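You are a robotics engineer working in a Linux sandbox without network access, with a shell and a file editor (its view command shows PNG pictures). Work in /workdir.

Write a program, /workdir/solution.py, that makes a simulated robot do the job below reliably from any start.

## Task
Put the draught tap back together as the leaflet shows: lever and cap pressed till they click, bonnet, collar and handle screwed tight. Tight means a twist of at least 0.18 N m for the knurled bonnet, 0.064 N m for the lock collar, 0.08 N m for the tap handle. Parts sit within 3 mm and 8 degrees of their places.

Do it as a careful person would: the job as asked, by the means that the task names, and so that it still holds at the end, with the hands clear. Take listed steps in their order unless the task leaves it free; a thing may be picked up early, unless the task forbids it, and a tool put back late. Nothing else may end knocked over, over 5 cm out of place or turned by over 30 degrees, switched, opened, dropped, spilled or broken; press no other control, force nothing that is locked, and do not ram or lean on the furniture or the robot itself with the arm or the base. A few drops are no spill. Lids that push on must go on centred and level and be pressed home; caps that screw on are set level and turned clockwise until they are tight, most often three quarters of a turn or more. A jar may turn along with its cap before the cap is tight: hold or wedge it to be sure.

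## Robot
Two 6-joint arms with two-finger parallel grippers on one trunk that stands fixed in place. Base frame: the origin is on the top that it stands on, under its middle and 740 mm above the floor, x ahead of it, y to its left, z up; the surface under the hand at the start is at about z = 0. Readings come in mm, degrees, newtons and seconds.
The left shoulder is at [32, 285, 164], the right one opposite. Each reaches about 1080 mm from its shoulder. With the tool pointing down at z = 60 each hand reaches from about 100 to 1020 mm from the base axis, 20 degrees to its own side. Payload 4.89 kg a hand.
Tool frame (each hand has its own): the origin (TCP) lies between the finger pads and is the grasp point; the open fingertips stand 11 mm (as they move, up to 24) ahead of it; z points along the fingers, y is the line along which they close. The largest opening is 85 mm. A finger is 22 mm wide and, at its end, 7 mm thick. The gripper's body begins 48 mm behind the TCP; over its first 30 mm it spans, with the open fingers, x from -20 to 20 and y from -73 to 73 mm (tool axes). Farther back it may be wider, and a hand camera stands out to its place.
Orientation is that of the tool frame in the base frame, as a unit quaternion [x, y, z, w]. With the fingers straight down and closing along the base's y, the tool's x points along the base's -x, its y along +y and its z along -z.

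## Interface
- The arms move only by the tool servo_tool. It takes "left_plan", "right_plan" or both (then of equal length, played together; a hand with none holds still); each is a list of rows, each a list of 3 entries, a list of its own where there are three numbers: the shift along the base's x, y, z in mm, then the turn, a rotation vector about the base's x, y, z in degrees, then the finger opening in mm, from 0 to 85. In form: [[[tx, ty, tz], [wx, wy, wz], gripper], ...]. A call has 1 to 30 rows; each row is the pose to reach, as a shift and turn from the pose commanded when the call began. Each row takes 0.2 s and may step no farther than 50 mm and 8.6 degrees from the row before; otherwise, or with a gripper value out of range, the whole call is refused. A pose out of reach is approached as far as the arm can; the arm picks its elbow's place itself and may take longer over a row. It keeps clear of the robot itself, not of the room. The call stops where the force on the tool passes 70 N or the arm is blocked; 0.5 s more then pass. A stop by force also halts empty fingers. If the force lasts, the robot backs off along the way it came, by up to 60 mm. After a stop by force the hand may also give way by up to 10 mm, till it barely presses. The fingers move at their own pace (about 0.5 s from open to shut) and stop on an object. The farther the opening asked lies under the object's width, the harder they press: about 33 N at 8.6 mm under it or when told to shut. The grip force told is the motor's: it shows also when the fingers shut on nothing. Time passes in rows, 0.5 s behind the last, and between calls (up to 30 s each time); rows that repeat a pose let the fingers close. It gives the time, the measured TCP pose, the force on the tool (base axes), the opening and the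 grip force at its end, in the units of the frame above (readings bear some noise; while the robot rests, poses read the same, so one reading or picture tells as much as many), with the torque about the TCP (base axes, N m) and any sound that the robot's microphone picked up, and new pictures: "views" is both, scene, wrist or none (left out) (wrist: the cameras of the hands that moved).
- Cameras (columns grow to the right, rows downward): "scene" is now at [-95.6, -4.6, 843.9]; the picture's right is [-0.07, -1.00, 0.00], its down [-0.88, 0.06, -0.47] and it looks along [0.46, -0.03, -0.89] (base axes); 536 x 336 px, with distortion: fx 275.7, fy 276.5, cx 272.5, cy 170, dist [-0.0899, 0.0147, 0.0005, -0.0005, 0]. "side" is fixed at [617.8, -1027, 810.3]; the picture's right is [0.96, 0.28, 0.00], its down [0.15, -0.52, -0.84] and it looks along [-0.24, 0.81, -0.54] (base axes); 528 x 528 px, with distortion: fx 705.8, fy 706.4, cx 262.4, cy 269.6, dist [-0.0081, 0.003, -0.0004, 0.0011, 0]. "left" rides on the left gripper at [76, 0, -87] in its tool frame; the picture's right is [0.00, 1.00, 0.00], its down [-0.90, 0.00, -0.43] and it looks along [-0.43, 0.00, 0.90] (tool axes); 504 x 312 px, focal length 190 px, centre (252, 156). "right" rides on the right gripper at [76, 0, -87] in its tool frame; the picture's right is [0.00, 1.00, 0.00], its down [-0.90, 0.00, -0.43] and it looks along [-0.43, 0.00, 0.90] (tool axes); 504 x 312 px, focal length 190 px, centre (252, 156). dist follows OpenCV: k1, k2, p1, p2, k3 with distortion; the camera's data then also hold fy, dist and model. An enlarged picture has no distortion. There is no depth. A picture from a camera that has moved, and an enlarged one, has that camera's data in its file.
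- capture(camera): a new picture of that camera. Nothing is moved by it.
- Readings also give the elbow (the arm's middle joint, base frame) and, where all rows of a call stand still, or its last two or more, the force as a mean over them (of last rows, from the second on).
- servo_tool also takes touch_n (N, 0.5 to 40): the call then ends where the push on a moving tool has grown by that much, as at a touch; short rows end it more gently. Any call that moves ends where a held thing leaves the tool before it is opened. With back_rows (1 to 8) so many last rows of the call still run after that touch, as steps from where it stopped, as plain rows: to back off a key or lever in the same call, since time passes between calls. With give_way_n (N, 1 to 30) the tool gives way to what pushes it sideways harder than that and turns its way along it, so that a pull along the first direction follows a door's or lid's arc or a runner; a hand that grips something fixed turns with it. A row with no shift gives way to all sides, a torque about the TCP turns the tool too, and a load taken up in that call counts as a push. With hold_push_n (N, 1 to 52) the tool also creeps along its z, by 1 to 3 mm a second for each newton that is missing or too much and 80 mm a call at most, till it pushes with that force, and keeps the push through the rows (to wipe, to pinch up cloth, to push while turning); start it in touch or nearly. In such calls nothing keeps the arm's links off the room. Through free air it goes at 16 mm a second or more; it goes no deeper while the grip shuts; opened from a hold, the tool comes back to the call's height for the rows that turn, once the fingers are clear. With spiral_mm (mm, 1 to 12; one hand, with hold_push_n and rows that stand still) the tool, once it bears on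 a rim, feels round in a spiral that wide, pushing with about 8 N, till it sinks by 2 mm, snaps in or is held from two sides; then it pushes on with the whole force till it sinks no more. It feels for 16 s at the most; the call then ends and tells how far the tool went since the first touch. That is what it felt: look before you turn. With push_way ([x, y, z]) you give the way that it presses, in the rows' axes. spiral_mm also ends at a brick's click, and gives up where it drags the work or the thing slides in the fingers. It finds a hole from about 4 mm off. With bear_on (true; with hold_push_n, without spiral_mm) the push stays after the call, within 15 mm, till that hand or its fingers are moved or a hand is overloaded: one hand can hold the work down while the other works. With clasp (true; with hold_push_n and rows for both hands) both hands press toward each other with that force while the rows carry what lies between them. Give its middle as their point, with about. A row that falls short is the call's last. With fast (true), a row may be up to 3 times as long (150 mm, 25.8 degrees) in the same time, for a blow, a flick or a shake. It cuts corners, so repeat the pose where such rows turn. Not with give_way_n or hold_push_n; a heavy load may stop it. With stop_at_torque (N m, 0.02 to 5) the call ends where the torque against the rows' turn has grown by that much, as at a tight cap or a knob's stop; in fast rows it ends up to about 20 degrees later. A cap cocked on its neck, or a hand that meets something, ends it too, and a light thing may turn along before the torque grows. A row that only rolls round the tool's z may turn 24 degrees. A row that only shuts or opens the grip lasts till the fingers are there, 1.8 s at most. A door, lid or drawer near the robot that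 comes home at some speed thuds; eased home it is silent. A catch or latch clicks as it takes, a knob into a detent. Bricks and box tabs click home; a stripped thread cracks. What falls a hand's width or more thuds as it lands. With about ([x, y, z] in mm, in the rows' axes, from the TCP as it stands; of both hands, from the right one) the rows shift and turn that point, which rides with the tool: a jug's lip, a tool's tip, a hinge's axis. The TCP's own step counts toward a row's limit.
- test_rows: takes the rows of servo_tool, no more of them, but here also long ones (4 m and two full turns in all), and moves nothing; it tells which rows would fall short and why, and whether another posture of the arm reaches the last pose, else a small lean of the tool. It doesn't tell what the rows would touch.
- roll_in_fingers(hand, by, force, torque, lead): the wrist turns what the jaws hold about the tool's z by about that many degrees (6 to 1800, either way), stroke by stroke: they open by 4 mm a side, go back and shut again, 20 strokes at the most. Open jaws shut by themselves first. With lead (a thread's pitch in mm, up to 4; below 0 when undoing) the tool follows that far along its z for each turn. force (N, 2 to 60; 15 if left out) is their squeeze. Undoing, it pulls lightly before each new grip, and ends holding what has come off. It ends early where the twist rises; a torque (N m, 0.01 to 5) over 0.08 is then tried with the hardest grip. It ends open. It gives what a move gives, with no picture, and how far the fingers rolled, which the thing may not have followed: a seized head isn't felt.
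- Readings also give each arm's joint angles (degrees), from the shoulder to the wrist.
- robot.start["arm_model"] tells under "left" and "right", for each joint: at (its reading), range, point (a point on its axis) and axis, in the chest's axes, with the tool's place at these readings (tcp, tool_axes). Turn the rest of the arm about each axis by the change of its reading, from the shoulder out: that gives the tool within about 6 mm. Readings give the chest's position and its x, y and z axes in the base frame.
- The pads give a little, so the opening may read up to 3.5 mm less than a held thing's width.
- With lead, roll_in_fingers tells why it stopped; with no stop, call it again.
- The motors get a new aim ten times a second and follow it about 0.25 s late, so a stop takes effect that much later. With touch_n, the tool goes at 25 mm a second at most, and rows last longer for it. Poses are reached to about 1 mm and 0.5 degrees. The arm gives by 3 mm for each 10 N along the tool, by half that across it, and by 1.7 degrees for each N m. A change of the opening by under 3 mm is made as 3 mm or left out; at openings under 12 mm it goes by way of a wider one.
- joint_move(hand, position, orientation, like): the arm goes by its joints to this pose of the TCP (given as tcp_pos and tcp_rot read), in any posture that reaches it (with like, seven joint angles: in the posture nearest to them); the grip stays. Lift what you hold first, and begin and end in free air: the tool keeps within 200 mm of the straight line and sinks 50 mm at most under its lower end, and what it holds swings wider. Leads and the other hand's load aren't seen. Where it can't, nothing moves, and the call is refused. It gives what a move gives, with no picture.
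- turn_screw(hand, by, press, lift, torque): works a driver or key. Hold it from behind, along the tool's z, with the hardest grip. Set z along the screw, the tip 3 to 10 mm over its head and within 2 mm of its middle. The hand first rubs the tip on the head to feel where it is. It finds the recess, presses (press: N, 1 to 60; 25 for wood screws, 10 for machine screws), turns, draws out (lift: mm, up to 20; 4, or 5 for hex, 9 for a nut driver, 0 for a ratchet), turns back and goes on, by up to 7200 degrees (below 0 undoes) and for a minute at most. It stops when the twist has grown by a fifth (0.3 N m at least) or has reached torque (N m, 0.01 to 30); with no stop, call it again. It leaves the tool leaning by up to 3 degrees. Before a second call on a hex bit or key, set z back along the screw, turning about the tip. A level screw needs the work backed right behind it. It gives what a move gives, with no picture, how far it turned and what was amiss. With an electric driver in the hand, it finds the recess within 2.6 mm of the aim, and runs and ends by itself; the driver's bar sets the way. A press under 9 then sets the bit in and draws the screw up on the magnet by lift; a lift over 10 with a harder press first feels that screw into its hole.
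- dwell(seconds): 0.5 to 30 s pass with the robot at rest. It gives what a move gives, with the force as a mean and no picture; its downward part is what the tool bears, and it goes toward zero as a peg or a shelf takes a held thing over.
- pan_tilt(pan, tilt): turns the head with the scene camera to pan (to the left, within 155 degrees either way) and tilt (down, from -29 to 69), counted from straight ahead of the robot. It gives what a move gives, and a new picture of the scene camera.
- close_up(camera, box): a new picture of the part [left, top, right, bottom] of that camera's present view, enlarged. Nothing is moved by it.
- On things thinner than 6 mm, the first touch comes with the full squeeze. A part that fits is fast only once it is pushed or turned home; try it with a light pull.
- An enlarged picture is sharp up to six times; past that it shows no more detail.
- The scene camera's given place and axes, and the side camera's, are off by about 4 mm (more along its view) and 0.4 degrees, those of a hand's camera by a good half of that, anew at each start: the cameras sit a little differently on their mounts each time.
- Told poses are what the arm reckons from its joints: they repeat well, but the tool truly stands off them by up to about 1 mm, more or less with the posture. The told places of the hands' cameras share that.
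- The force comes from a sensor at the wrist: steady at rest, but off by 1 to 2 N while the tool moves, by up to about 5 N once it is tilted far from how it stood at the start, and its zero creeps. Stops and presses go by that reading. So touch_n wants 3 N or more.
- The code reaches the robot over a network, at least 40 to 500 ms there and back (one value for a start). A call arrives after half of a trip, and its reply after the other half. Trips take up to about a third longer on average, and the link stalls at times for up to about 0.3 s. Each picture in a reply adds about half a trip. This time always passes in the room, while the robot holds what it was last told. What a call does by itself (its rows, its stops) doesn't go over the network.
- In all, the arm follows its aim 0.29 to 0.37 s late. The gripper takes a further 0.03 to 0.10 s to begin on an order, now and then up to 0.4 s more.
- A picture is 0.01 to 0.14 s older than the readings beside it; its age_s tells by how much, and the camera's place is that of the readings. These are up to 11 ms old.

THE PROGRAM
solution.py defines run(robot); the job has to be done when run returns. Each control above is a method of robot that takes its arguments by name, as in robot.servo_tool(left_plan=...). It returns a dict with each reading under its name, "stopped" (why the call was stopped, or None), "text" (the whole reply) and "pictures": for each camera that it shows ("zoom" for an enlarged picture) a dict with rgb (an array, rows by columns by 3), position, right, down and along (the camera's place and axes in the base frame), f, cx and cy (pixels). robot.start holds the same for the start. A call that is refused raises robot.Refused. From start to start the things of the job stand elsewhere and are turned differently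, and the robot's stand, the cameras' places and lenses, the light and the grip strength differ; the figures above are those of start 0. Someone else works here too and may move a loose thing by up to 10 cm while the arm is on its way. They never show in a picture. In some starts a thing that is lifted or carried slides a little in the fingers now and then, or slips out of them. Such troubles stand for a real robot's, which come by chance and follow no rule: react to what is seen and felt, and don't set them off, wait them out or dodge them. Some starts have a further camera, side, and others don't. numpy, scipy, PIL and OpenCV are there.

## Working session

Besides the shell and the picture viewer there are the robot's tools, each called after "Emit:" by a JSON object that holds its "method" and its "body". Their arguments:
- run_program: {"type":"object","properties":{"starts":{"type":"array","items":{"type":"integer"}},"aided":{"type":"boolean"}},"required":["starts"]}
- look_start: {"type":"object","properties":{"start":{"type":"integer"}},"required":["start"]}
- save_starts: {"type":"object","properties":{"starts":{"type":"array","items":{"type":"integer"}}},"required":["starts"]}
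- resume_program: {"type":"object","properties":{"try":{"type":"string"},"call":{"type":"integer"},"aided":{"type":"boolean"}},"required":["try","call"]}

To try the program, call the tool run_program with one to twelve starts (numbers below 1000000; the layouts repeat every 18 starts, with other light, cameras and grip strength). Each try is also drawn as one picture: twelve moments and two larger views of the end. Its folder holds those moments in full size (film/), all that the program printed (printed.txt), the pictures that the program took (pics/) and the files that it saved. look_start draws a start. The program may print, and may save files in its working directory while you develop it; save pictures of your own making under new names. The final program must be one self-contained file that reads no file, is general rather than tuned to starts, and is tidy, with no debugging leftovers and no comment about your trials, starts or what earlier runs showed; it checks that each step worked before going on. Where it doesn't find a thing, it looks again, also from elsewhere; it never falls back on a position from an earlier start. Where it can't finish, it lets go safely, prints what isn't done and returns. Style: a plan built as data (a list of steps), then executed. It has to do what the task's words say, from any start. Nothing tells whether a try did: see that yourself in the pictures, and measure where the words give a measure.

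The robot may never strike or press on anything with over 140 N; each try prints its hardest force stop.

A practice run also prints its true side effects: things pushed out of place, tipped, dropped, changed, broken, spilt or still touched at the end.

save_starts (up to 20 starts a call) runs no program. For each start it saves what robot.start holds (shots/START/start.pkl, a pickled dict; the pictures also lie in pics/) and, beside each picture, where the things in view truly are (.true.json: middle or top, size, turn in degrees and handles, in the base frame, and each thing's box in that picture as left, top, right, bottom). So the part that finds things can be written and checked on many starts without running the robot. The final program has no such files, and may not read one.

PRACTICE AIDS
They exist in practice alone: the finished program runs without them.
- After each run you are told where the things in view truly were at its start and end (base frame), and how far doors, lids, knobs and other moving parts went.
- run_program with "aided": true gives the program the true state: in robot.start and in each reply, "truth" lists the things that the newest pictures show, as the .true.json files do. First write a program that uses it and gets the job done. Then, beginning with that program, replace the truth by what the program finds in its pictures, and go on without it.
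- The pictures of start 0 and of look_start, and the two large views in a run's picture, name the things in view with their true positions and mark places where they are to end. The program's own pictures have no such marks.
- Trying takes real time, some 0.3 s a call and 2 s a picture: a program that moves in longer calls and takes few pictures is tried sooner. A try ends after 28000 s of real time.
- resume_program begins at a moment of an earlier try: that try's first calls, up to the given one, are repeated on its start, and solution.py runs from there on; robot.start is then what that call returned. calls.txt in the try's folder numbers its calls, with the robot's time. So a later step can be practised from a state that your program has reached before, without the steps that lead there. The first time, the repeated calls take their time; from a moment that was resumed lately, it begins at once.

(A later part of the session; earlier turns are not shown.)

View /workdir/v/seat317.png

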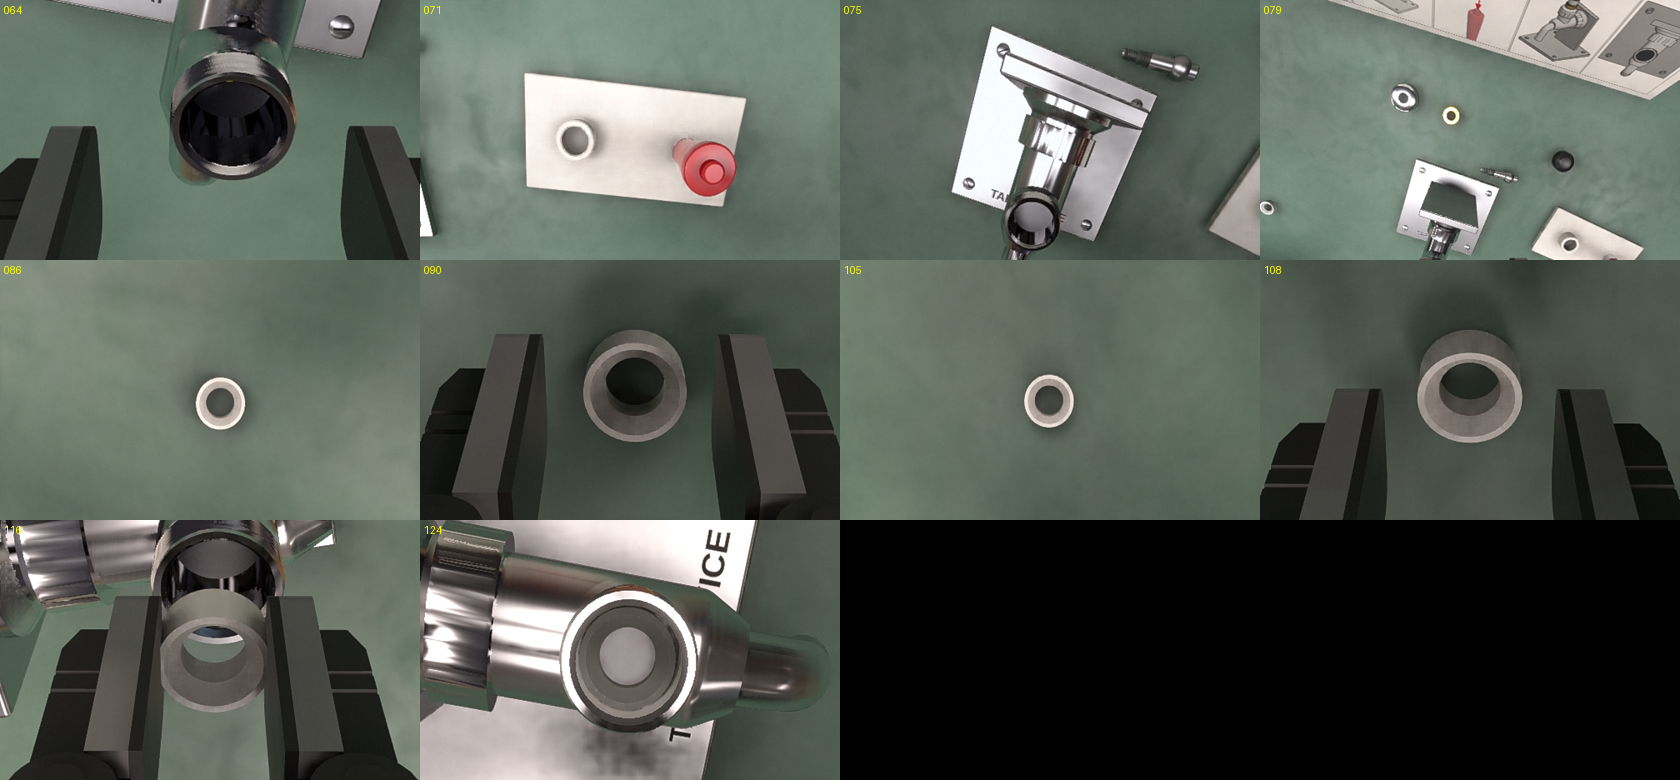

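Emit:
{"method": "run_program", "body": {"starts": [321,322,323,324,325,326,327,328,329,330,331,332]}}

```text
start 321: the program ran to its end; ended at 661 s after 342 calls; force stops 0; side effects: none; picture: runs/075_start321/film.png
truly, at the start (base frame, mm): ball seat middle [370.0, 54.0, 5.0], turned -28.0 degrees; bearing cup middle [243.0, 68.0, 5.0], turned -21.0 degrees; ball lever middle [222.0, 132.0, 6.0], turned -152.0 degrees; knurled bonnet middle [47.0, 97.0, 9.0], turned -170.0 degrees; lock collar middle [372.0, 167.0, 5.0], turned 63.0 degrees; tap handle middle [290.0, -250.0, 58.0], turned -82.0 degrees; handle cap middle [140.0, -44.0, 10.0], turned -99.0 degrees; tap leaflet middle [537.0, 62.0, 133.0], turned -93.0 degrees; drying board middle [286.0, -215.0, 14.0], turned -82.0 degrees
truly, at the end (base frame, mm): ball seat middle [225.0, -30.0, 103.0], turned -27.0 degrees; bearing cup middle [225.0, -30.0, 119.0], turned -39.0 degrees; ball lever middle [225.0, -30.0, 122.0], turned 41.0 degrees; knurled bonnet middle [225.0, -30.0, 118.0], turned 164.0 degrees; lock collar middle [225.0, -30.0, 134.0], turned 42.0 degrees; tap handle middle [225.0, -30.0, 186.0], turned -22.0 degrees; handle cap middle [225.0, -30.0, 236.0], turned -96.0 degrees
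Done: find the tap.
Done: measure the neck with the left hand.
Done: measure the neck with the right hand.
Done: drop in the ball seat.
Done: press in the ball lever.
Done: put on the bearing cup.
bonnet: it takes a twist of 0.24 N m
Done: screw on the bonnet.
lock collar: it takes a twist of 0.18 N m
Done: screw on the lock collar.
handle: it takes a twist of 0.36 N m
Done: screw on the handle.
Done: press on the cap.
Done: move the hands clear.

start 322: the program ran to its end; ended at 686 s after 388 calls; force stops 0; side effects: none; picture: runs/075_start322/film.png
truly, at the start (base frame, mm): ball seat middle [272.0, 210.0, 5.0], turned 16.0 degrees; bearing cup middle [423.0, -155.0, 5.0], turned -108.0 degrees; ball lever middle [183.0, -1.0, 6.0], turned 39.0 degrees; knurled bonnet middle [164.0, 195.0, 9.0], turned 62.0 degrees; lock collar middle [214.0, 414.0, 5.0], turned 174.0 degrees; tap handle middle [242.0, -152.0, 58.0], turned -92.0 degrees; handle cap middle [347.0, 22.0, 10.0], turned 23.0 degrees; tap leaflet middle [535.0, 127.0, 133.0], turned -85.0 degrees; matcha canister middle [239.0, 913.0, 50.0], turned -86.0 degrees; drying board middle [244.0, -117.0, 14.0], turned -92.0 degrees
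truly, at the end (base frame, mm): ball seat middle [225.0, 70.0, 103.0], turned 0.0 degrees; bearing cup middle [225.0, 70.0, 119.0], turned -140.0 degrees; ball lever middle [225.0, 70.0, 122.0], turned 180.0 degrees; knurled bonnet middle [225.0, 70.0, 118.0], turned -179.0 degrees; lock collar middle [225.0, 70.0, 134.0], turned -6.0 degrees; tap handle middle [225.0, 70.0, 186.0], turned -42.0 degrees; handle cap middle [225.0, 70.0, 236.0], turned 19.0 degrees; tap leaflet middle [535.0, 127.0, 133.0], turned -85.0 degrees
Done: find the tap.
Done: measure the neck with the left hand.
Done: measure the neck with the right hand.
Done: drop in the ball seat.
Done: press in the ball lever.
Done: put on the bearing cup.
bonnet: it takes a twist of 0.24 N m
Done: screw on the bonnet.
lock collar: it takes a twist of 0.16 N m
Done: screw on the lock collar.
handle: it takes a twist of 0.27 N m
Done: screw on the handle.
Done: press on the cap.
Done: move the hands clear.

start 323: the program ran to its end; ended at 599 s after 332 calls; force stops 0; side effects: none; picture: runs/075_start323/film.png
truly, at the start (base frame, mm): ball seat middle [107.0, -2.0, 5.0], turned 156.0 degrees; bearing cup middle [390.0, -151.0, 5.0], turned -157.0 degrees; ball lever middle [475.0, -319.0, 6.0], turned -118.0 degrees; knurled bonnet middle [462.0, -86.0, 9.0], turned 11.0 degrees; lock collar middle [325.0, 22.0, 5.0], turned -34.0 degrees; tap handle middle [359.0, -368.0, 58.0], turned -62.0 degrees; handle cap middle [326.0, -195.0, 10.0], turned -103.0 degrees; tap leaflet middle [635.0, -61.0, 133.0], turned -90.0 degrees
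truly, at the end (base frame, mm): ball seat middle [325.0, -80.0, 104.0], turned 151.0 degrees; bearing cup middle [325.0, -80.0, 119.0], turned -176.0 degrees; ball lever middle [325.0, -80.0, 122.0], turned -92.0 degrees; knurled bonnet middle [325.0, -80.0, 118.0], turned 126.0 degrees; lock collar middle [325.0, -80.0, 134.0], turned -37.0 degrees; tap handle middle [325.0, -80.0, 186.0], turned 90.0 degrees; handle cap middle [325.0, -80.0, 236.0], turned -98.0 degrees; drying board middle [343.0, -337.0, 14.0], turned -62.0 degrees
Done: find the tap.
Done: measure the neck with the left hand.
Done: measure the neck with the right hand.
ball seat: the ball seat is no longer as it was seen; looking again
Done: drop in the ball seat.
Done: press in the ball lever.
Done: put on the bearing cup.
bonnet: it takes a twist of 0.24 N m
Done: screw on the bonnet.
lock collar: it takes a twist of 0.12 N m
Done: screw on the lock collar.
handle: it takes a twist of 0.36 N m
Done: screw on the handle.
Done: press on the cap.
Done: move the hands clear.

start 324: the program ran to its end; ended at 678 s after 340 calls; force stops 0; side effects: none; picture: runs/075_start324/film.png
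truly, at the start (base frame, mm): ball seat middle [161.0, 24.0, 5.0], turned -77.0 degrees; bearing cup middle [277.0, -256.0, 5.0], turned -169.0 degrees; ball lever middle [352.0, -132.0, 6.0], turned -60.0 degrees; knurled bonnet middle [400.0, 40.0, 9.0], turned -94.0 degrees; lock collar middle [475.0, 87.0, 5.0], turned -102.0 degrees; tap handle middle [525.0, -263.0, 58.0], turned -52.0 degrees; handle cap middle [157.0, -164.0, 10.0], turned -43.0 degrees; tap leaflet middle [618.0, 79.0, 133.0], turned -95.0 degrees; drying board middle [503.0, -235.0, 14.0], turned -52.0 degrees
truly, at the end (base frame, mm): ball seat middle [325.0, -30.0, 103.0], turned -85.0 degrees; bearing cup middle [325.0, -30.0, 119.0], turned 159.0 degrees; ball lever middle [325.0, -30.0, 122.0], turned 118.0 degrees; knurled bonnet middle [325.0, -30.0, 118.0], turned -17.0 degrees; lock collar middle [325.0, -30.0, 134.0], turned -114.0 degrees; tap handle middle [325.0, -30.0, 186.0], turned 15.0 degrees; handle cap middle [325.0, -30.0, 236.0], turned -47.0 degrees; drying board middle [503.0, -235.0, 14.0], turned -52.0 degrees
Done: find the tap.
Done: measure the neck with the left hand.
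Done: measure the neck with the right hand.
Done: drop in the ball seat.
Done: press in the ball lever.
Done: put on the bearing cup.
bonnet: it takes a twist of 0.28 N m
Done: screw on the bonnet.
lock collar: it takes a twist of 0.19 N m
Done: screw on the lock collar.
handle: it takes a twist of 0.39 N m
Done: screw on the handle.
Done: press on the cap.
Done: move the hands clear.

start 325: the program ran to its end; ended at 747 s after 375 calls; force stops 0; side effects: none; picture: runs/075_start325/film.png
truly, at the start (base frame, mm): ball seat middle [196.0, 116.0, 5.0], turned 62.0 degrees; bearing cup middle [184.0, -139.0, 5.0], turned 170.0 degrees; ball lever middle [361.0, -133.0, 16.0], turned 177.0 degrees; knurled bonnet middle [163.0, 219.0, 9.0], turned -81.0 degrees; lock collar middle [292.0, 168.0, 5.0], turned -37.0 degrees; tap handle middle [324.0, -164.0, 58.0], turned -115.0 degrees; handle cap middle [388.0, 78.0, 10.0], turned 176.0 degrees; tap leaflet middle [542.0, 116.0, 133.0], turned -90.0 degrees; drying board middle [339.0, -132.0, 14.0], turned -115.0 degrees
truly, at the end (base frame, mm): ball seat middle [275.0, 70.0, 103.0], turned 65.0 degrees; bearing cup middle [275.0, 70.0, 119.0], turned 144.0 degrees; ball lever middle [275.0, 70.0, 122.0], turned 81.0 degrees; knurled bonnet middle [275.0, 70.0, 118.0], turned 104.0 degrees; lock collar middle [275.0, 70.0, 134.0], turned -163.0 degrees; tap handle middle [275.0, 70.0, 186.0], turned -63.0 degrees; handle cap middle [275.0, 70.0, 236.0], turned 169.0 degrees; tap leaflet middle [542.0, 116.0, 133.0], turned -90.0 degrees
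Done: find the tap.
Done: measure the neck with the left hand.
Done: measure the neck with the right hand.
Done: drop in the ball seat.
Done: press in the ball lever.
Done: put on the bearing cup.
bonnet: it takes a twist of 0.35 N m
Done: screw on the bonnet.
lock collar: it takes a twist of 0.12 N m
Done: screw on the lock collar.
handle: it takes a twist of 0.24 N m
Done: screw on the handle.
Done: press on the cap.
Done: move the hands clear.

start 326: the program ran to its end; ended at 634 s after 327 calls; force stops 0; side effects: none; picture: runs/075_start326/film.png
truly, at the start (base frame, mm): ball seat middle [141.0, -116.0, 5.0], turned -34.0 degrees; bearing cup middle [262.0, -139.0, 5.0], turned -28.0 degrees; ball lever middle [204.0, -158.0, 6.0], turned -53.0 degrees; knurled bonnet middle [208.0, 43.0, 9.0], turned 18.0 degrees; lock collar middle [468.0, 68.0, 5.0], turned 57.0 degrees; tap handle middle [396.0, -290.0, 58.0], turned -102.0 degrees; handle cap middle [476.0, -39.0, 10.0], turned 35.0 degrees; drying board middle [404.0, -256.0, 14.0], turned -102.0 degrees; tap leaflet middle [623.0, -149.0, 133.0], turned -87.0 degrees
truly, at the end (base frame, mm): ball seat middle [325.0, -30.0, 104.0], turned -57.0 degrees; bearing cup middle [325.0, -30.0, 119.0], turned -56.0 degrees; ball lever middle [325.0, -30.0, 122.0], turned 120.0 degrees; knurled bonnet middle [325.0, -30.0, 118.0], turned 125.0 degrees; lock collar middle [325.0, -30.0, 134.0], turned 54.0 degrees; tap handle middle [325.0, -30.0, 186.0], turned 24.0 degrees; handle cap middle [325.0, -30.0, 236.0], turned 28.0 degrees; drying board middle [404.0, -256.0, 14.0], turned -102.0 degrees; tap leaflet middle [623.0, -149.0, 133.0], turned -87.0 degrees
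Done: find the tap.
Done: measure the neck with the left hand.
Done: measure the neck with the right hand.
Done: drop in the ball seat.
Done: press in the ball lever.
Done: put on the bearing cup.
bonnet: it takes a twist of 0.24 N m
Done: screw on the bonnet.
lock collar: it takes a twist of 0.15 N m
Done: screw on the lock collar.
handle: it takes a twist of 0.39 N m
Done: screw on the handle.
Done: press on the cap.
Done: move the hands clear.

start 327: the program ran to its end; ended at 771 s after 427 calls; force stops 0; side effects: none; picture: runs/075_start327/film.png
truly, at the start (base frame, mm): ball seat middle [179.0, 209.0, 5.0], turned 141.0 degrees; bearing cup middle [188.0, -27.0, 5.0], turned -35.0 degrees; ball lever middle [264.0, 142.0, 6.0], turned -87.0 degrees; knurled bonnet middle [-30.0, 160.0, 9.0], turned 137.0 degrees; lock collar middle [324.0, 216.0, 5.0], turned -63.0 degrees; tap handle middle [214.0, -172.0, 58.0], turned -72.0 degrees; handle cap middle [49.0, -115.0, 10.0], turned -50.0 degrees; tap leaflet middle [524.0, 142.0, 133.0], turned -94.0 degrees; drying board middle [203.0, -139.0, 14.0], turned -72.0 degrees
truly, at the end (base frame, mm): ball seat middle [225.0, 70.0, 103.0], turned 53.0 degrees; bearing cup middle [225.0, 70.0, 119.0], turned -29.0 degrees; ball lever middle [225.0, 70.0, 122.0], turned 171.0 degrees; knurled bonnet middle [225.0, 70.0, 118.0], turned 107.0 degrees; lock collar middle [225.0, 70.0, 134.0], turned -72.0 degrees; tap handle middle [225.0, 70.0, 186.0], turned -16.0 degrees; handle cap middle [225.0, 70.0, 236.0], turned -54.0 degrees; tap leaflet middle [524.0, 142.0, 133.0], turned -94.0 degrees
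Done: find the tap.
Done: measure the neck with the left hand.
Done: measure the neck with the right hand.
Done: drop in the ball seat.
Done: press in the ball lever.
Done: put on the bearing cup.
bonnet: the bonnet is no longer as it was seen; looking again
bonnet: it slipped out of the fingers; looking for it
bonnet: it takes a twist of 0.24 N m
Done: screw on the bonnet.
lock collar: it takes a twist of 0.16 N m
Done: screw on the lock collar.
handle: it takes a twist of 0.21 N m
Done: screw on the handle.
Done: press on the cap.
Done: move the hands clear.

start 328: the program ran to its end; ended at 618 s after 342 calls; force stops 0; side effects: none; picture: runs/075_start328/film.png
truly, at the start (base frame, mm): ball seat middle [409.0, -15.0, 5.0], turned 137.0 degrees; bearing cup middle [451.0, -60.0, 5.0], turned 111.0 degrees; ball lever middle [419.0, 155.0, 6.0], turned 123.0 degrees; knurled bonnet middle [131.0, 135.0, 9.0], turned 56.0 degrees; lock collar middle [318.0, 186.0, 5.0], turned 80.0 degrees; tap handle middle [409.0, -197.0, 58.0], turned -100.0 degrees; handle cap middle [223.0, 62.0, 10.0], turned -129.0 degrees; tap leaflet middle [609.0, 48.0, 133.0], turned -80.0 degrees; drying board middle [415.0, -163.0, 14.0], turned -100.0 degrees
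truly, at the end (base frame, mm): ball seat middle [325.0, 20.0, 103.0], turned 138.0 degrees; bearing cup middle [325.0, 20.0, 119.0], turned 87.0 degrees; ball lever middle [325.0, 20.0, 122.0], turned 9.0 degrees; knurled bonnet middle [325.0, 20.0, 118.0], turned 115.0 degrees; lock collar middle [325.0, 20.0, 134.0], turned 71.0 degrees; tap handle middle [325.0, 20.0, 186.0], turned -46.0 degrees; handle cap middle [325.0, 20.0, 236.0], turned -126.0 degrees
Done: find the tap.
Done: measure the neck with the left hand.
Done: measure the neck with the right hand.
Done: drop in the ball seat.
Done: press in the ball lever.
Done: put on the bearing cup.
bonnet: it takes a twist of 0.27 N m
Done: screw on the bonnet.
lock collar: it takes a twist of 0.14 N m
Done: screw on the lock collar.
handle: it takes a twist of 0.35 N m
Done: screw on the handle.
Done: press on the cap.
Done: move the hands clear.

start 329: the program ran to its end; ended at 769 s after 403 calls; force stops 0; side effects: none; picture: runs/075_start329/film.png
truly, at the start (base frame, mm): ball seat middle [342.0, -112.0, 5.0], turned 93.0 degrees; bearing cup middle [297.0, -204.0, 5.0], turned -170.0 degrees; ball lever middle [245.0, -306.0, 6.0], turned -94.0 degrees; knurled bonnet middle [422.0, 303.0, 9.0], turned 134.0 degrees; lock collar middle [339.0, 351.0, 5.0], turned 175.0 degrees; tap handle middle [438.0, -173.0, 58.0], turned -86.0 degrees; handle cap middle [181.0, -59.0, 10.0], turned -97.0 degrees; tap leaflet middle [593.0, -17.0, 133.0], turned -89.0 degrees; drying board middle [436.0, -138.0, 14.0], turned -86.0 degrees
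truly, at the end (base frame, mm): ball seat middle [325.0, 20.0, 103.0], turned 93.0 degrees; bearing cup middle [325.0, 20.0, 119.0], turned 177.0 degrees; ball lever middle [325.0, 20.0, 122.0], turned 66.0 degrees; knurled bonnet middle [325.0, 20.0, 118.0], turned -83.0 degrees; lock collar middle [325.0, 20.0, 134.0], turned 66.0 degrees; tap handle middle [325.0, 20.0, 186.0], turned -28.0 degrees; handle cap middle [325.0, 20.0, 236.0], turned -113.0 degrees
Done: find the tap.
Done: measure the neck with the left hand.
Done: measure the neck with the right hand.
Done: drop in the ball seat.
ball lever: it slipped out of the fingers; looking for it
ball lever: it slipped out of the fingers; looking for it
Done: press in the ball lever.
Done: put on the bearing cup.
bonnet: it takes a twist of 0.34 N m
Done: screw on the bonnet.
lock collar: it takes a twist of 0.16 N m
Done: screw on the lock collar.
handle: it takes a twist of 0.21 N m
Done: screw on the handle.
Done: press on the cap.
Done: move the hands clear.

start 330: the program ran to its end; ended at 720 s after 352 calls; force stops 0; side effects: none; picture: runs/075_start330/film.png
truly, at the start (base frame, mm): ball seat middle [475.0, 141.0, 5.0], turned -137.0 degrees; bearing cup middle [432.0, 96.0, 5.0], turned 75.0 degrees; ball lever middle [222.0, 24.0, 6.0], turned -26.0 degrees; knurled bonnet middle [270.0, 174.0, 9.0], turned -126.0 degrees; lock collar middle [170.0, -47.0, 5.0], turned -147.0 degrees; tap handle middle [365.0, -119.0, 58.0], turned -101.0 degrees; handle cap middle [324.0, 188.0, 10.0], turned 174.0 degrees; tap leaflet middle [630.0, -22.0, 133.0], turned -83.0 degrees; drying board middle [371.0, -85.0, 14.0], turned -101.0 degrees
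truly, at the end (base frame, mm): ball seat middle [325.0, 70.0, 103.0], turned -139.0 degrees; bearing cup middle [325.0, 70.0, 119.0], turned 35.0 degrees; ball lever middle [325.0, 70.0, 122.0], turned 80.0 degrees; knurled bonnet middle [325.0, 70.0, 118.0], turned 82.0 degrees; lock collar middle [325.0, 70.0, 134.0], turned -114.0 degrees; tap handle middle [325.0, 70.0, 186.0], turned -60.0 degrees; handle cap middle [325.0, 70.0, 236.0], turned 168.0 degrees
Done: find the tap.
Done: measure the neck with the left hand.
Done: measure the neck with the right hand.
Done: drop in the ball seat.
Done: press in the ball lever.
Done: put on the bearing cup.
bonnet: it takes a twist of 0.23 N m
Done: screw on the bonnet.
lock collar: it takes a twist of 0.22 N m
Done: screw on the lock collar.
handle: it takes a twist of 0.25 N m
Done: screw on the handle.
Done: press on the cap.
Done: move the hands clear.

start 331: the program ran to its end; ended at 636 s after 364 calls; force stops 0; side effects: none; picture: runs/075_start331/film.png
truly, at the start (base frame, mm): ball seat middle [390.0, 223.0, 5.0], turned 80.0 degrees; bearing cup middle [435.0, -30.0, 5.0], turned 120.0 degrees; ball lever middle [175.0, -119.0, 6.0], turned -102.0 degrees; knurled bonnet middle [188.0, 50.0, 9.0], turned 158.0 degrees; lock collar middle [482.0, -15.0, 5.0], turned 84.0 degrees; tap handle middle [416.0, -209.0, 58.0], turned -87.0 degrees; handle cap middle [304.0, -186.0, 10.0], turned 33.0 degrees; tap leaflet middle [637.0, 20.0, 133.0], turned -98.0 degrees; drying board middle [415.0, -174.0, 14.0], turned -87.0 degrees
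truly, at the end (base frame, mm): ball seat middle [325.0, 20.0, 103.0], turned 63.0 degrees; bearing cup middle [325.0, 20.0, 119.0], turned 90.0 degrees; ball lever middle [325.0, 20.0, 122.0], turned 106.0 degrees; knurled bonnet middle [325.0, 20.0, 118.0], turned -106.0 degrees; lock collar middle [325.0, 20.0, 134.0], turned 45.0 degrees; tap handle middle [325.0, 20.0, 186.0], turned 46.0 degrees; handle cap middle [325.0, 20.0, 236.0], turned 32.0 degrees
Done: find the tap.
Done: measure the neck with the left hand.
Done: measure the neck with the right hand.
Done: drop in the ball seat.
Done: press in the ball lever.
Done: put on the bearing cup.
bonnet: it slipped out of the fingers; looking for it
bonnet: it takes a twist of 0.35 N m
Done: screw on the bonnet.
lock collar: it takes a twist of 0.12 N m
Done: screw on the lock collar.
handle: it takes a twist of 0.33 N m
Done: screw on the handle.
Done: press on the cap.
Done: move the hands clear.

start 332: the program ran to its end; ended at 588 s after 330 calls; force stops 0; side effects: none; picture: runs/075_start332/film.png
truly, at the start (base frame, mm): ball seat middle [470.0, -95.0, 5.0], turned 111.0 degrees; bearing cup middle [480.0, -21.0, 5.0], turned 117.0 degrees; ball lever middle [197.0, -58.0, 6.0], turned -90.0 degrees; knurled bonnet middle [332.0, -120.0, 9.0], turned 11.0 degrees; lock collar middle [235.0, 28.0, 5.0], turned 13.0 degrees; tap handle middle [392.0, -276.0, 58.0], turned -123.0 degrees; handle cap middle [312.0, -256.0, 10.0], turned -100.0 degrees; tap leaflet middle [613.0, 58.0, 133.0], turned -90.0 degrees; drying board middle [411.0, -247.0, 14.0], turned -123.0 degrees
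truly, at the end (base frame, mm): ball seat middle [325.0, -30.0, 103.0], turned 108.0 degrees; bearing cup middle [325.0, -30.0, 119.0], turned 86.0 degrees; ball lever middle [325.0, -30.0, 122.0], turned -31.0 degrees; knurled bonnet middle [325.0, -30.0, 118.0], turned -107.0 degrees; lock collar middle [325.0, -30.0, 134.0], turned 25.0 degrees; tap handle middle [325.0, -30.0, 186.0], turned 4.0 degrees; handle cap middle [325.0, -30.0, 236.0], turned -108.0 degrees; drying board middle [411.0, -247.0, 14.0], turned -123.0 degrees
Done: find the tap.
Done: measure the neck with the left hand.
Done: measure the neck with the right hand.
Done: drop in the ball seat.
Done: press in the ball lever.
Done: put on the bearing cup.
bonnet: it takes a twist of 0.29 N m
Done: screw on the bonnet.
lock collar: it takes a twist of 0.21 N m
Done: screw on the lock collar.
handle: it takes a twist of 0.35 N m
Done: screw on the handle.
cap: the cap is no longer as it was seen; looking again
Done: press on the cap.
Done: move the hands clear.
```

```bash
cd /workdir && cmp solution.py runs/075_start332/solution.py && cmp solution.py runs/074_start309/solution.py && echo same-file && grep -h -i -c "thud\|crack\|stopped" runs/07[45]_*/calls.txt | tr '\n' ' '; echo; grep -i "slipped\|no longer\|met some\|held up\|Stopped" runs/07[45]_*/printed.txt | sed 's/runs.0.._start//; s/.printed.txt//' | cut -c1-100; for p in bonnet 'lock collar' handle; do grep -h "^$p: it takes" runs/07[45]_*/printed.txt | awk '{print $(NF-2)}' | sort -n | sed -n '1p;$p' | tr '\n' ' '; echo $p; done; ls runs/075_start332/film
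python - <<'E'
import glob
from PIL import Image, ImageDraw
ds=sorted(glob.glob('runs/07[45]_start*'))
W,H=280,200
im=Image.new('RGB',(W*6,H*4))
for i,d in enumerate(ds):
    f=sorted(glob.glob(d+'/pics/*_zoom.png'))[-1]
    p=Image.open(f).convert('RGB').resize((W,H))
    ImageDraw.Draw(p).text((4,4),d[-3:],fill=(255,255,0))
    im.paste(p,(i%6*W,i//6*H))
im.save('v/ends.png')
E
```

```text
same-file
0 0 0 0 0 0 0 0 0 0 0 0 0 0 0 0 0 0 0 0 0 0 0 0 
310:lock collar: it slipped out of the fingers; looking for it
310:cap: the cap is no longer as it was seen; looking again
311:ball lever: the ball lever is no longer as it was seen; looking again
312:bearing cup: the bearing cup is no longer as it was seen; looking again
316:ball seat: the ball seat is no longer as it was seen; looking again
320:ball lever: it slipped out of the fingers; looking for it
320:ball lever: it slipped out of the fingers; looking for it
320:bonnet: it slipped out of the fingers; looking for it
320:lock collar: it slipped out of the fingers; looking for it
323:ball seat: the ball seat is no longer as it was seen; looking again
327:bonnet: the bonnet is no longer as it was seen; looking again
327:bonnet: it slipped out of the fingers; looking for it
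329:ball lever: it slipped out of the fingers; looking for it
329:ball lever: it slipped out of the fingers; looking for it
331:bonnet: it slipped out of the fingers; looking for it
332:cap: the cap is no longer as it was seen; looking again
0.22 0.44 bonnet
0.12 0.23 lock collar
0.20 0.39 handle
00_0s.png
01_18s.png
02_57s.png
03_83s.png
04_105s.png
05_134s.png
06_186s.png
07_233s.png
08_296s.png
09_373s.png
10_515s.png
11_588s.png
```

View /workdir/v/ends.png

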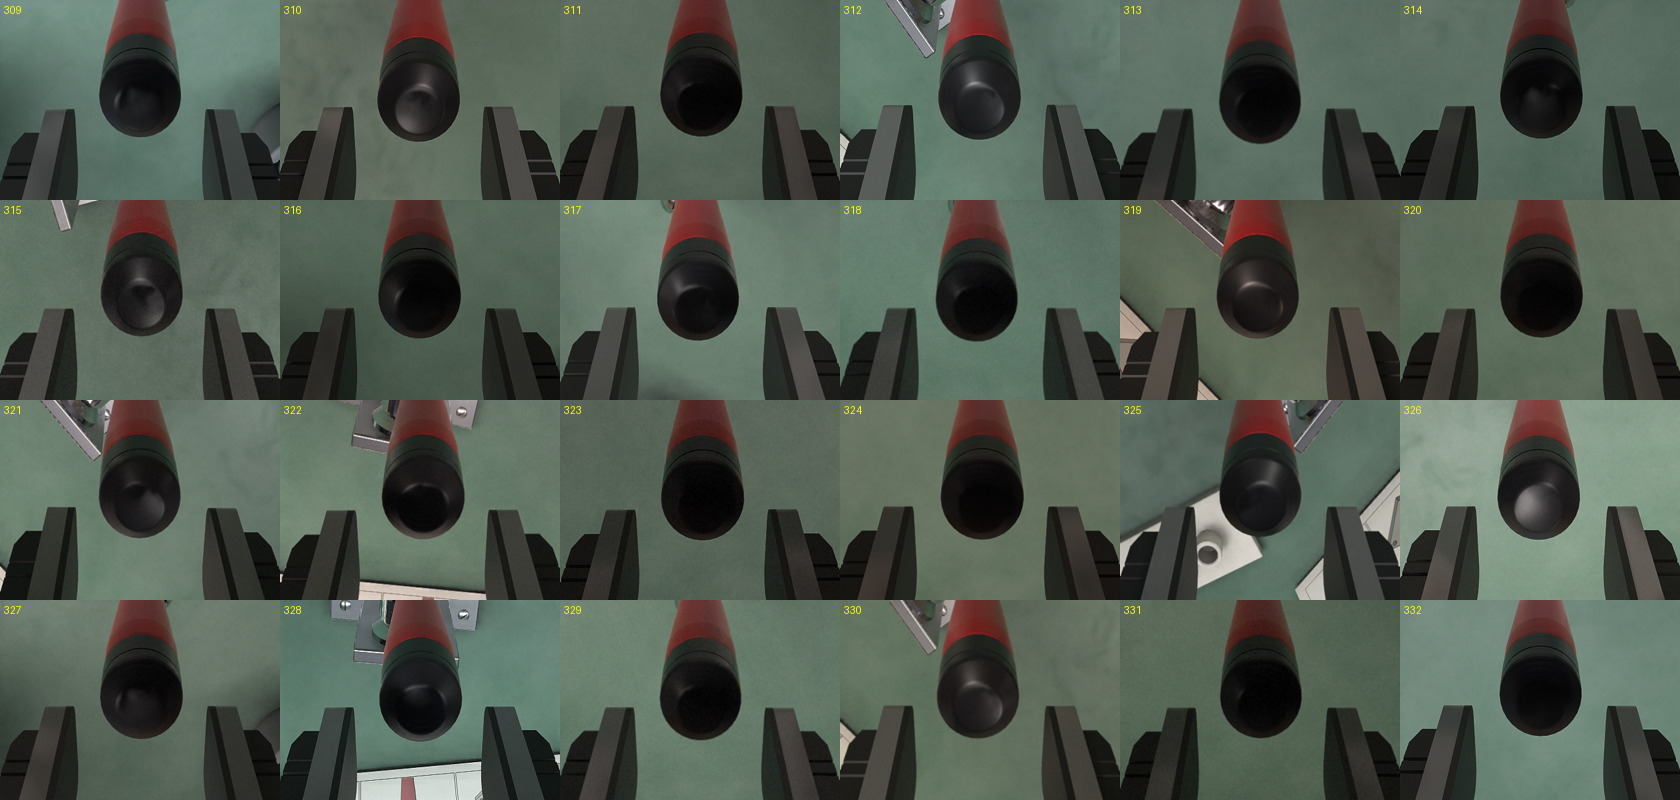

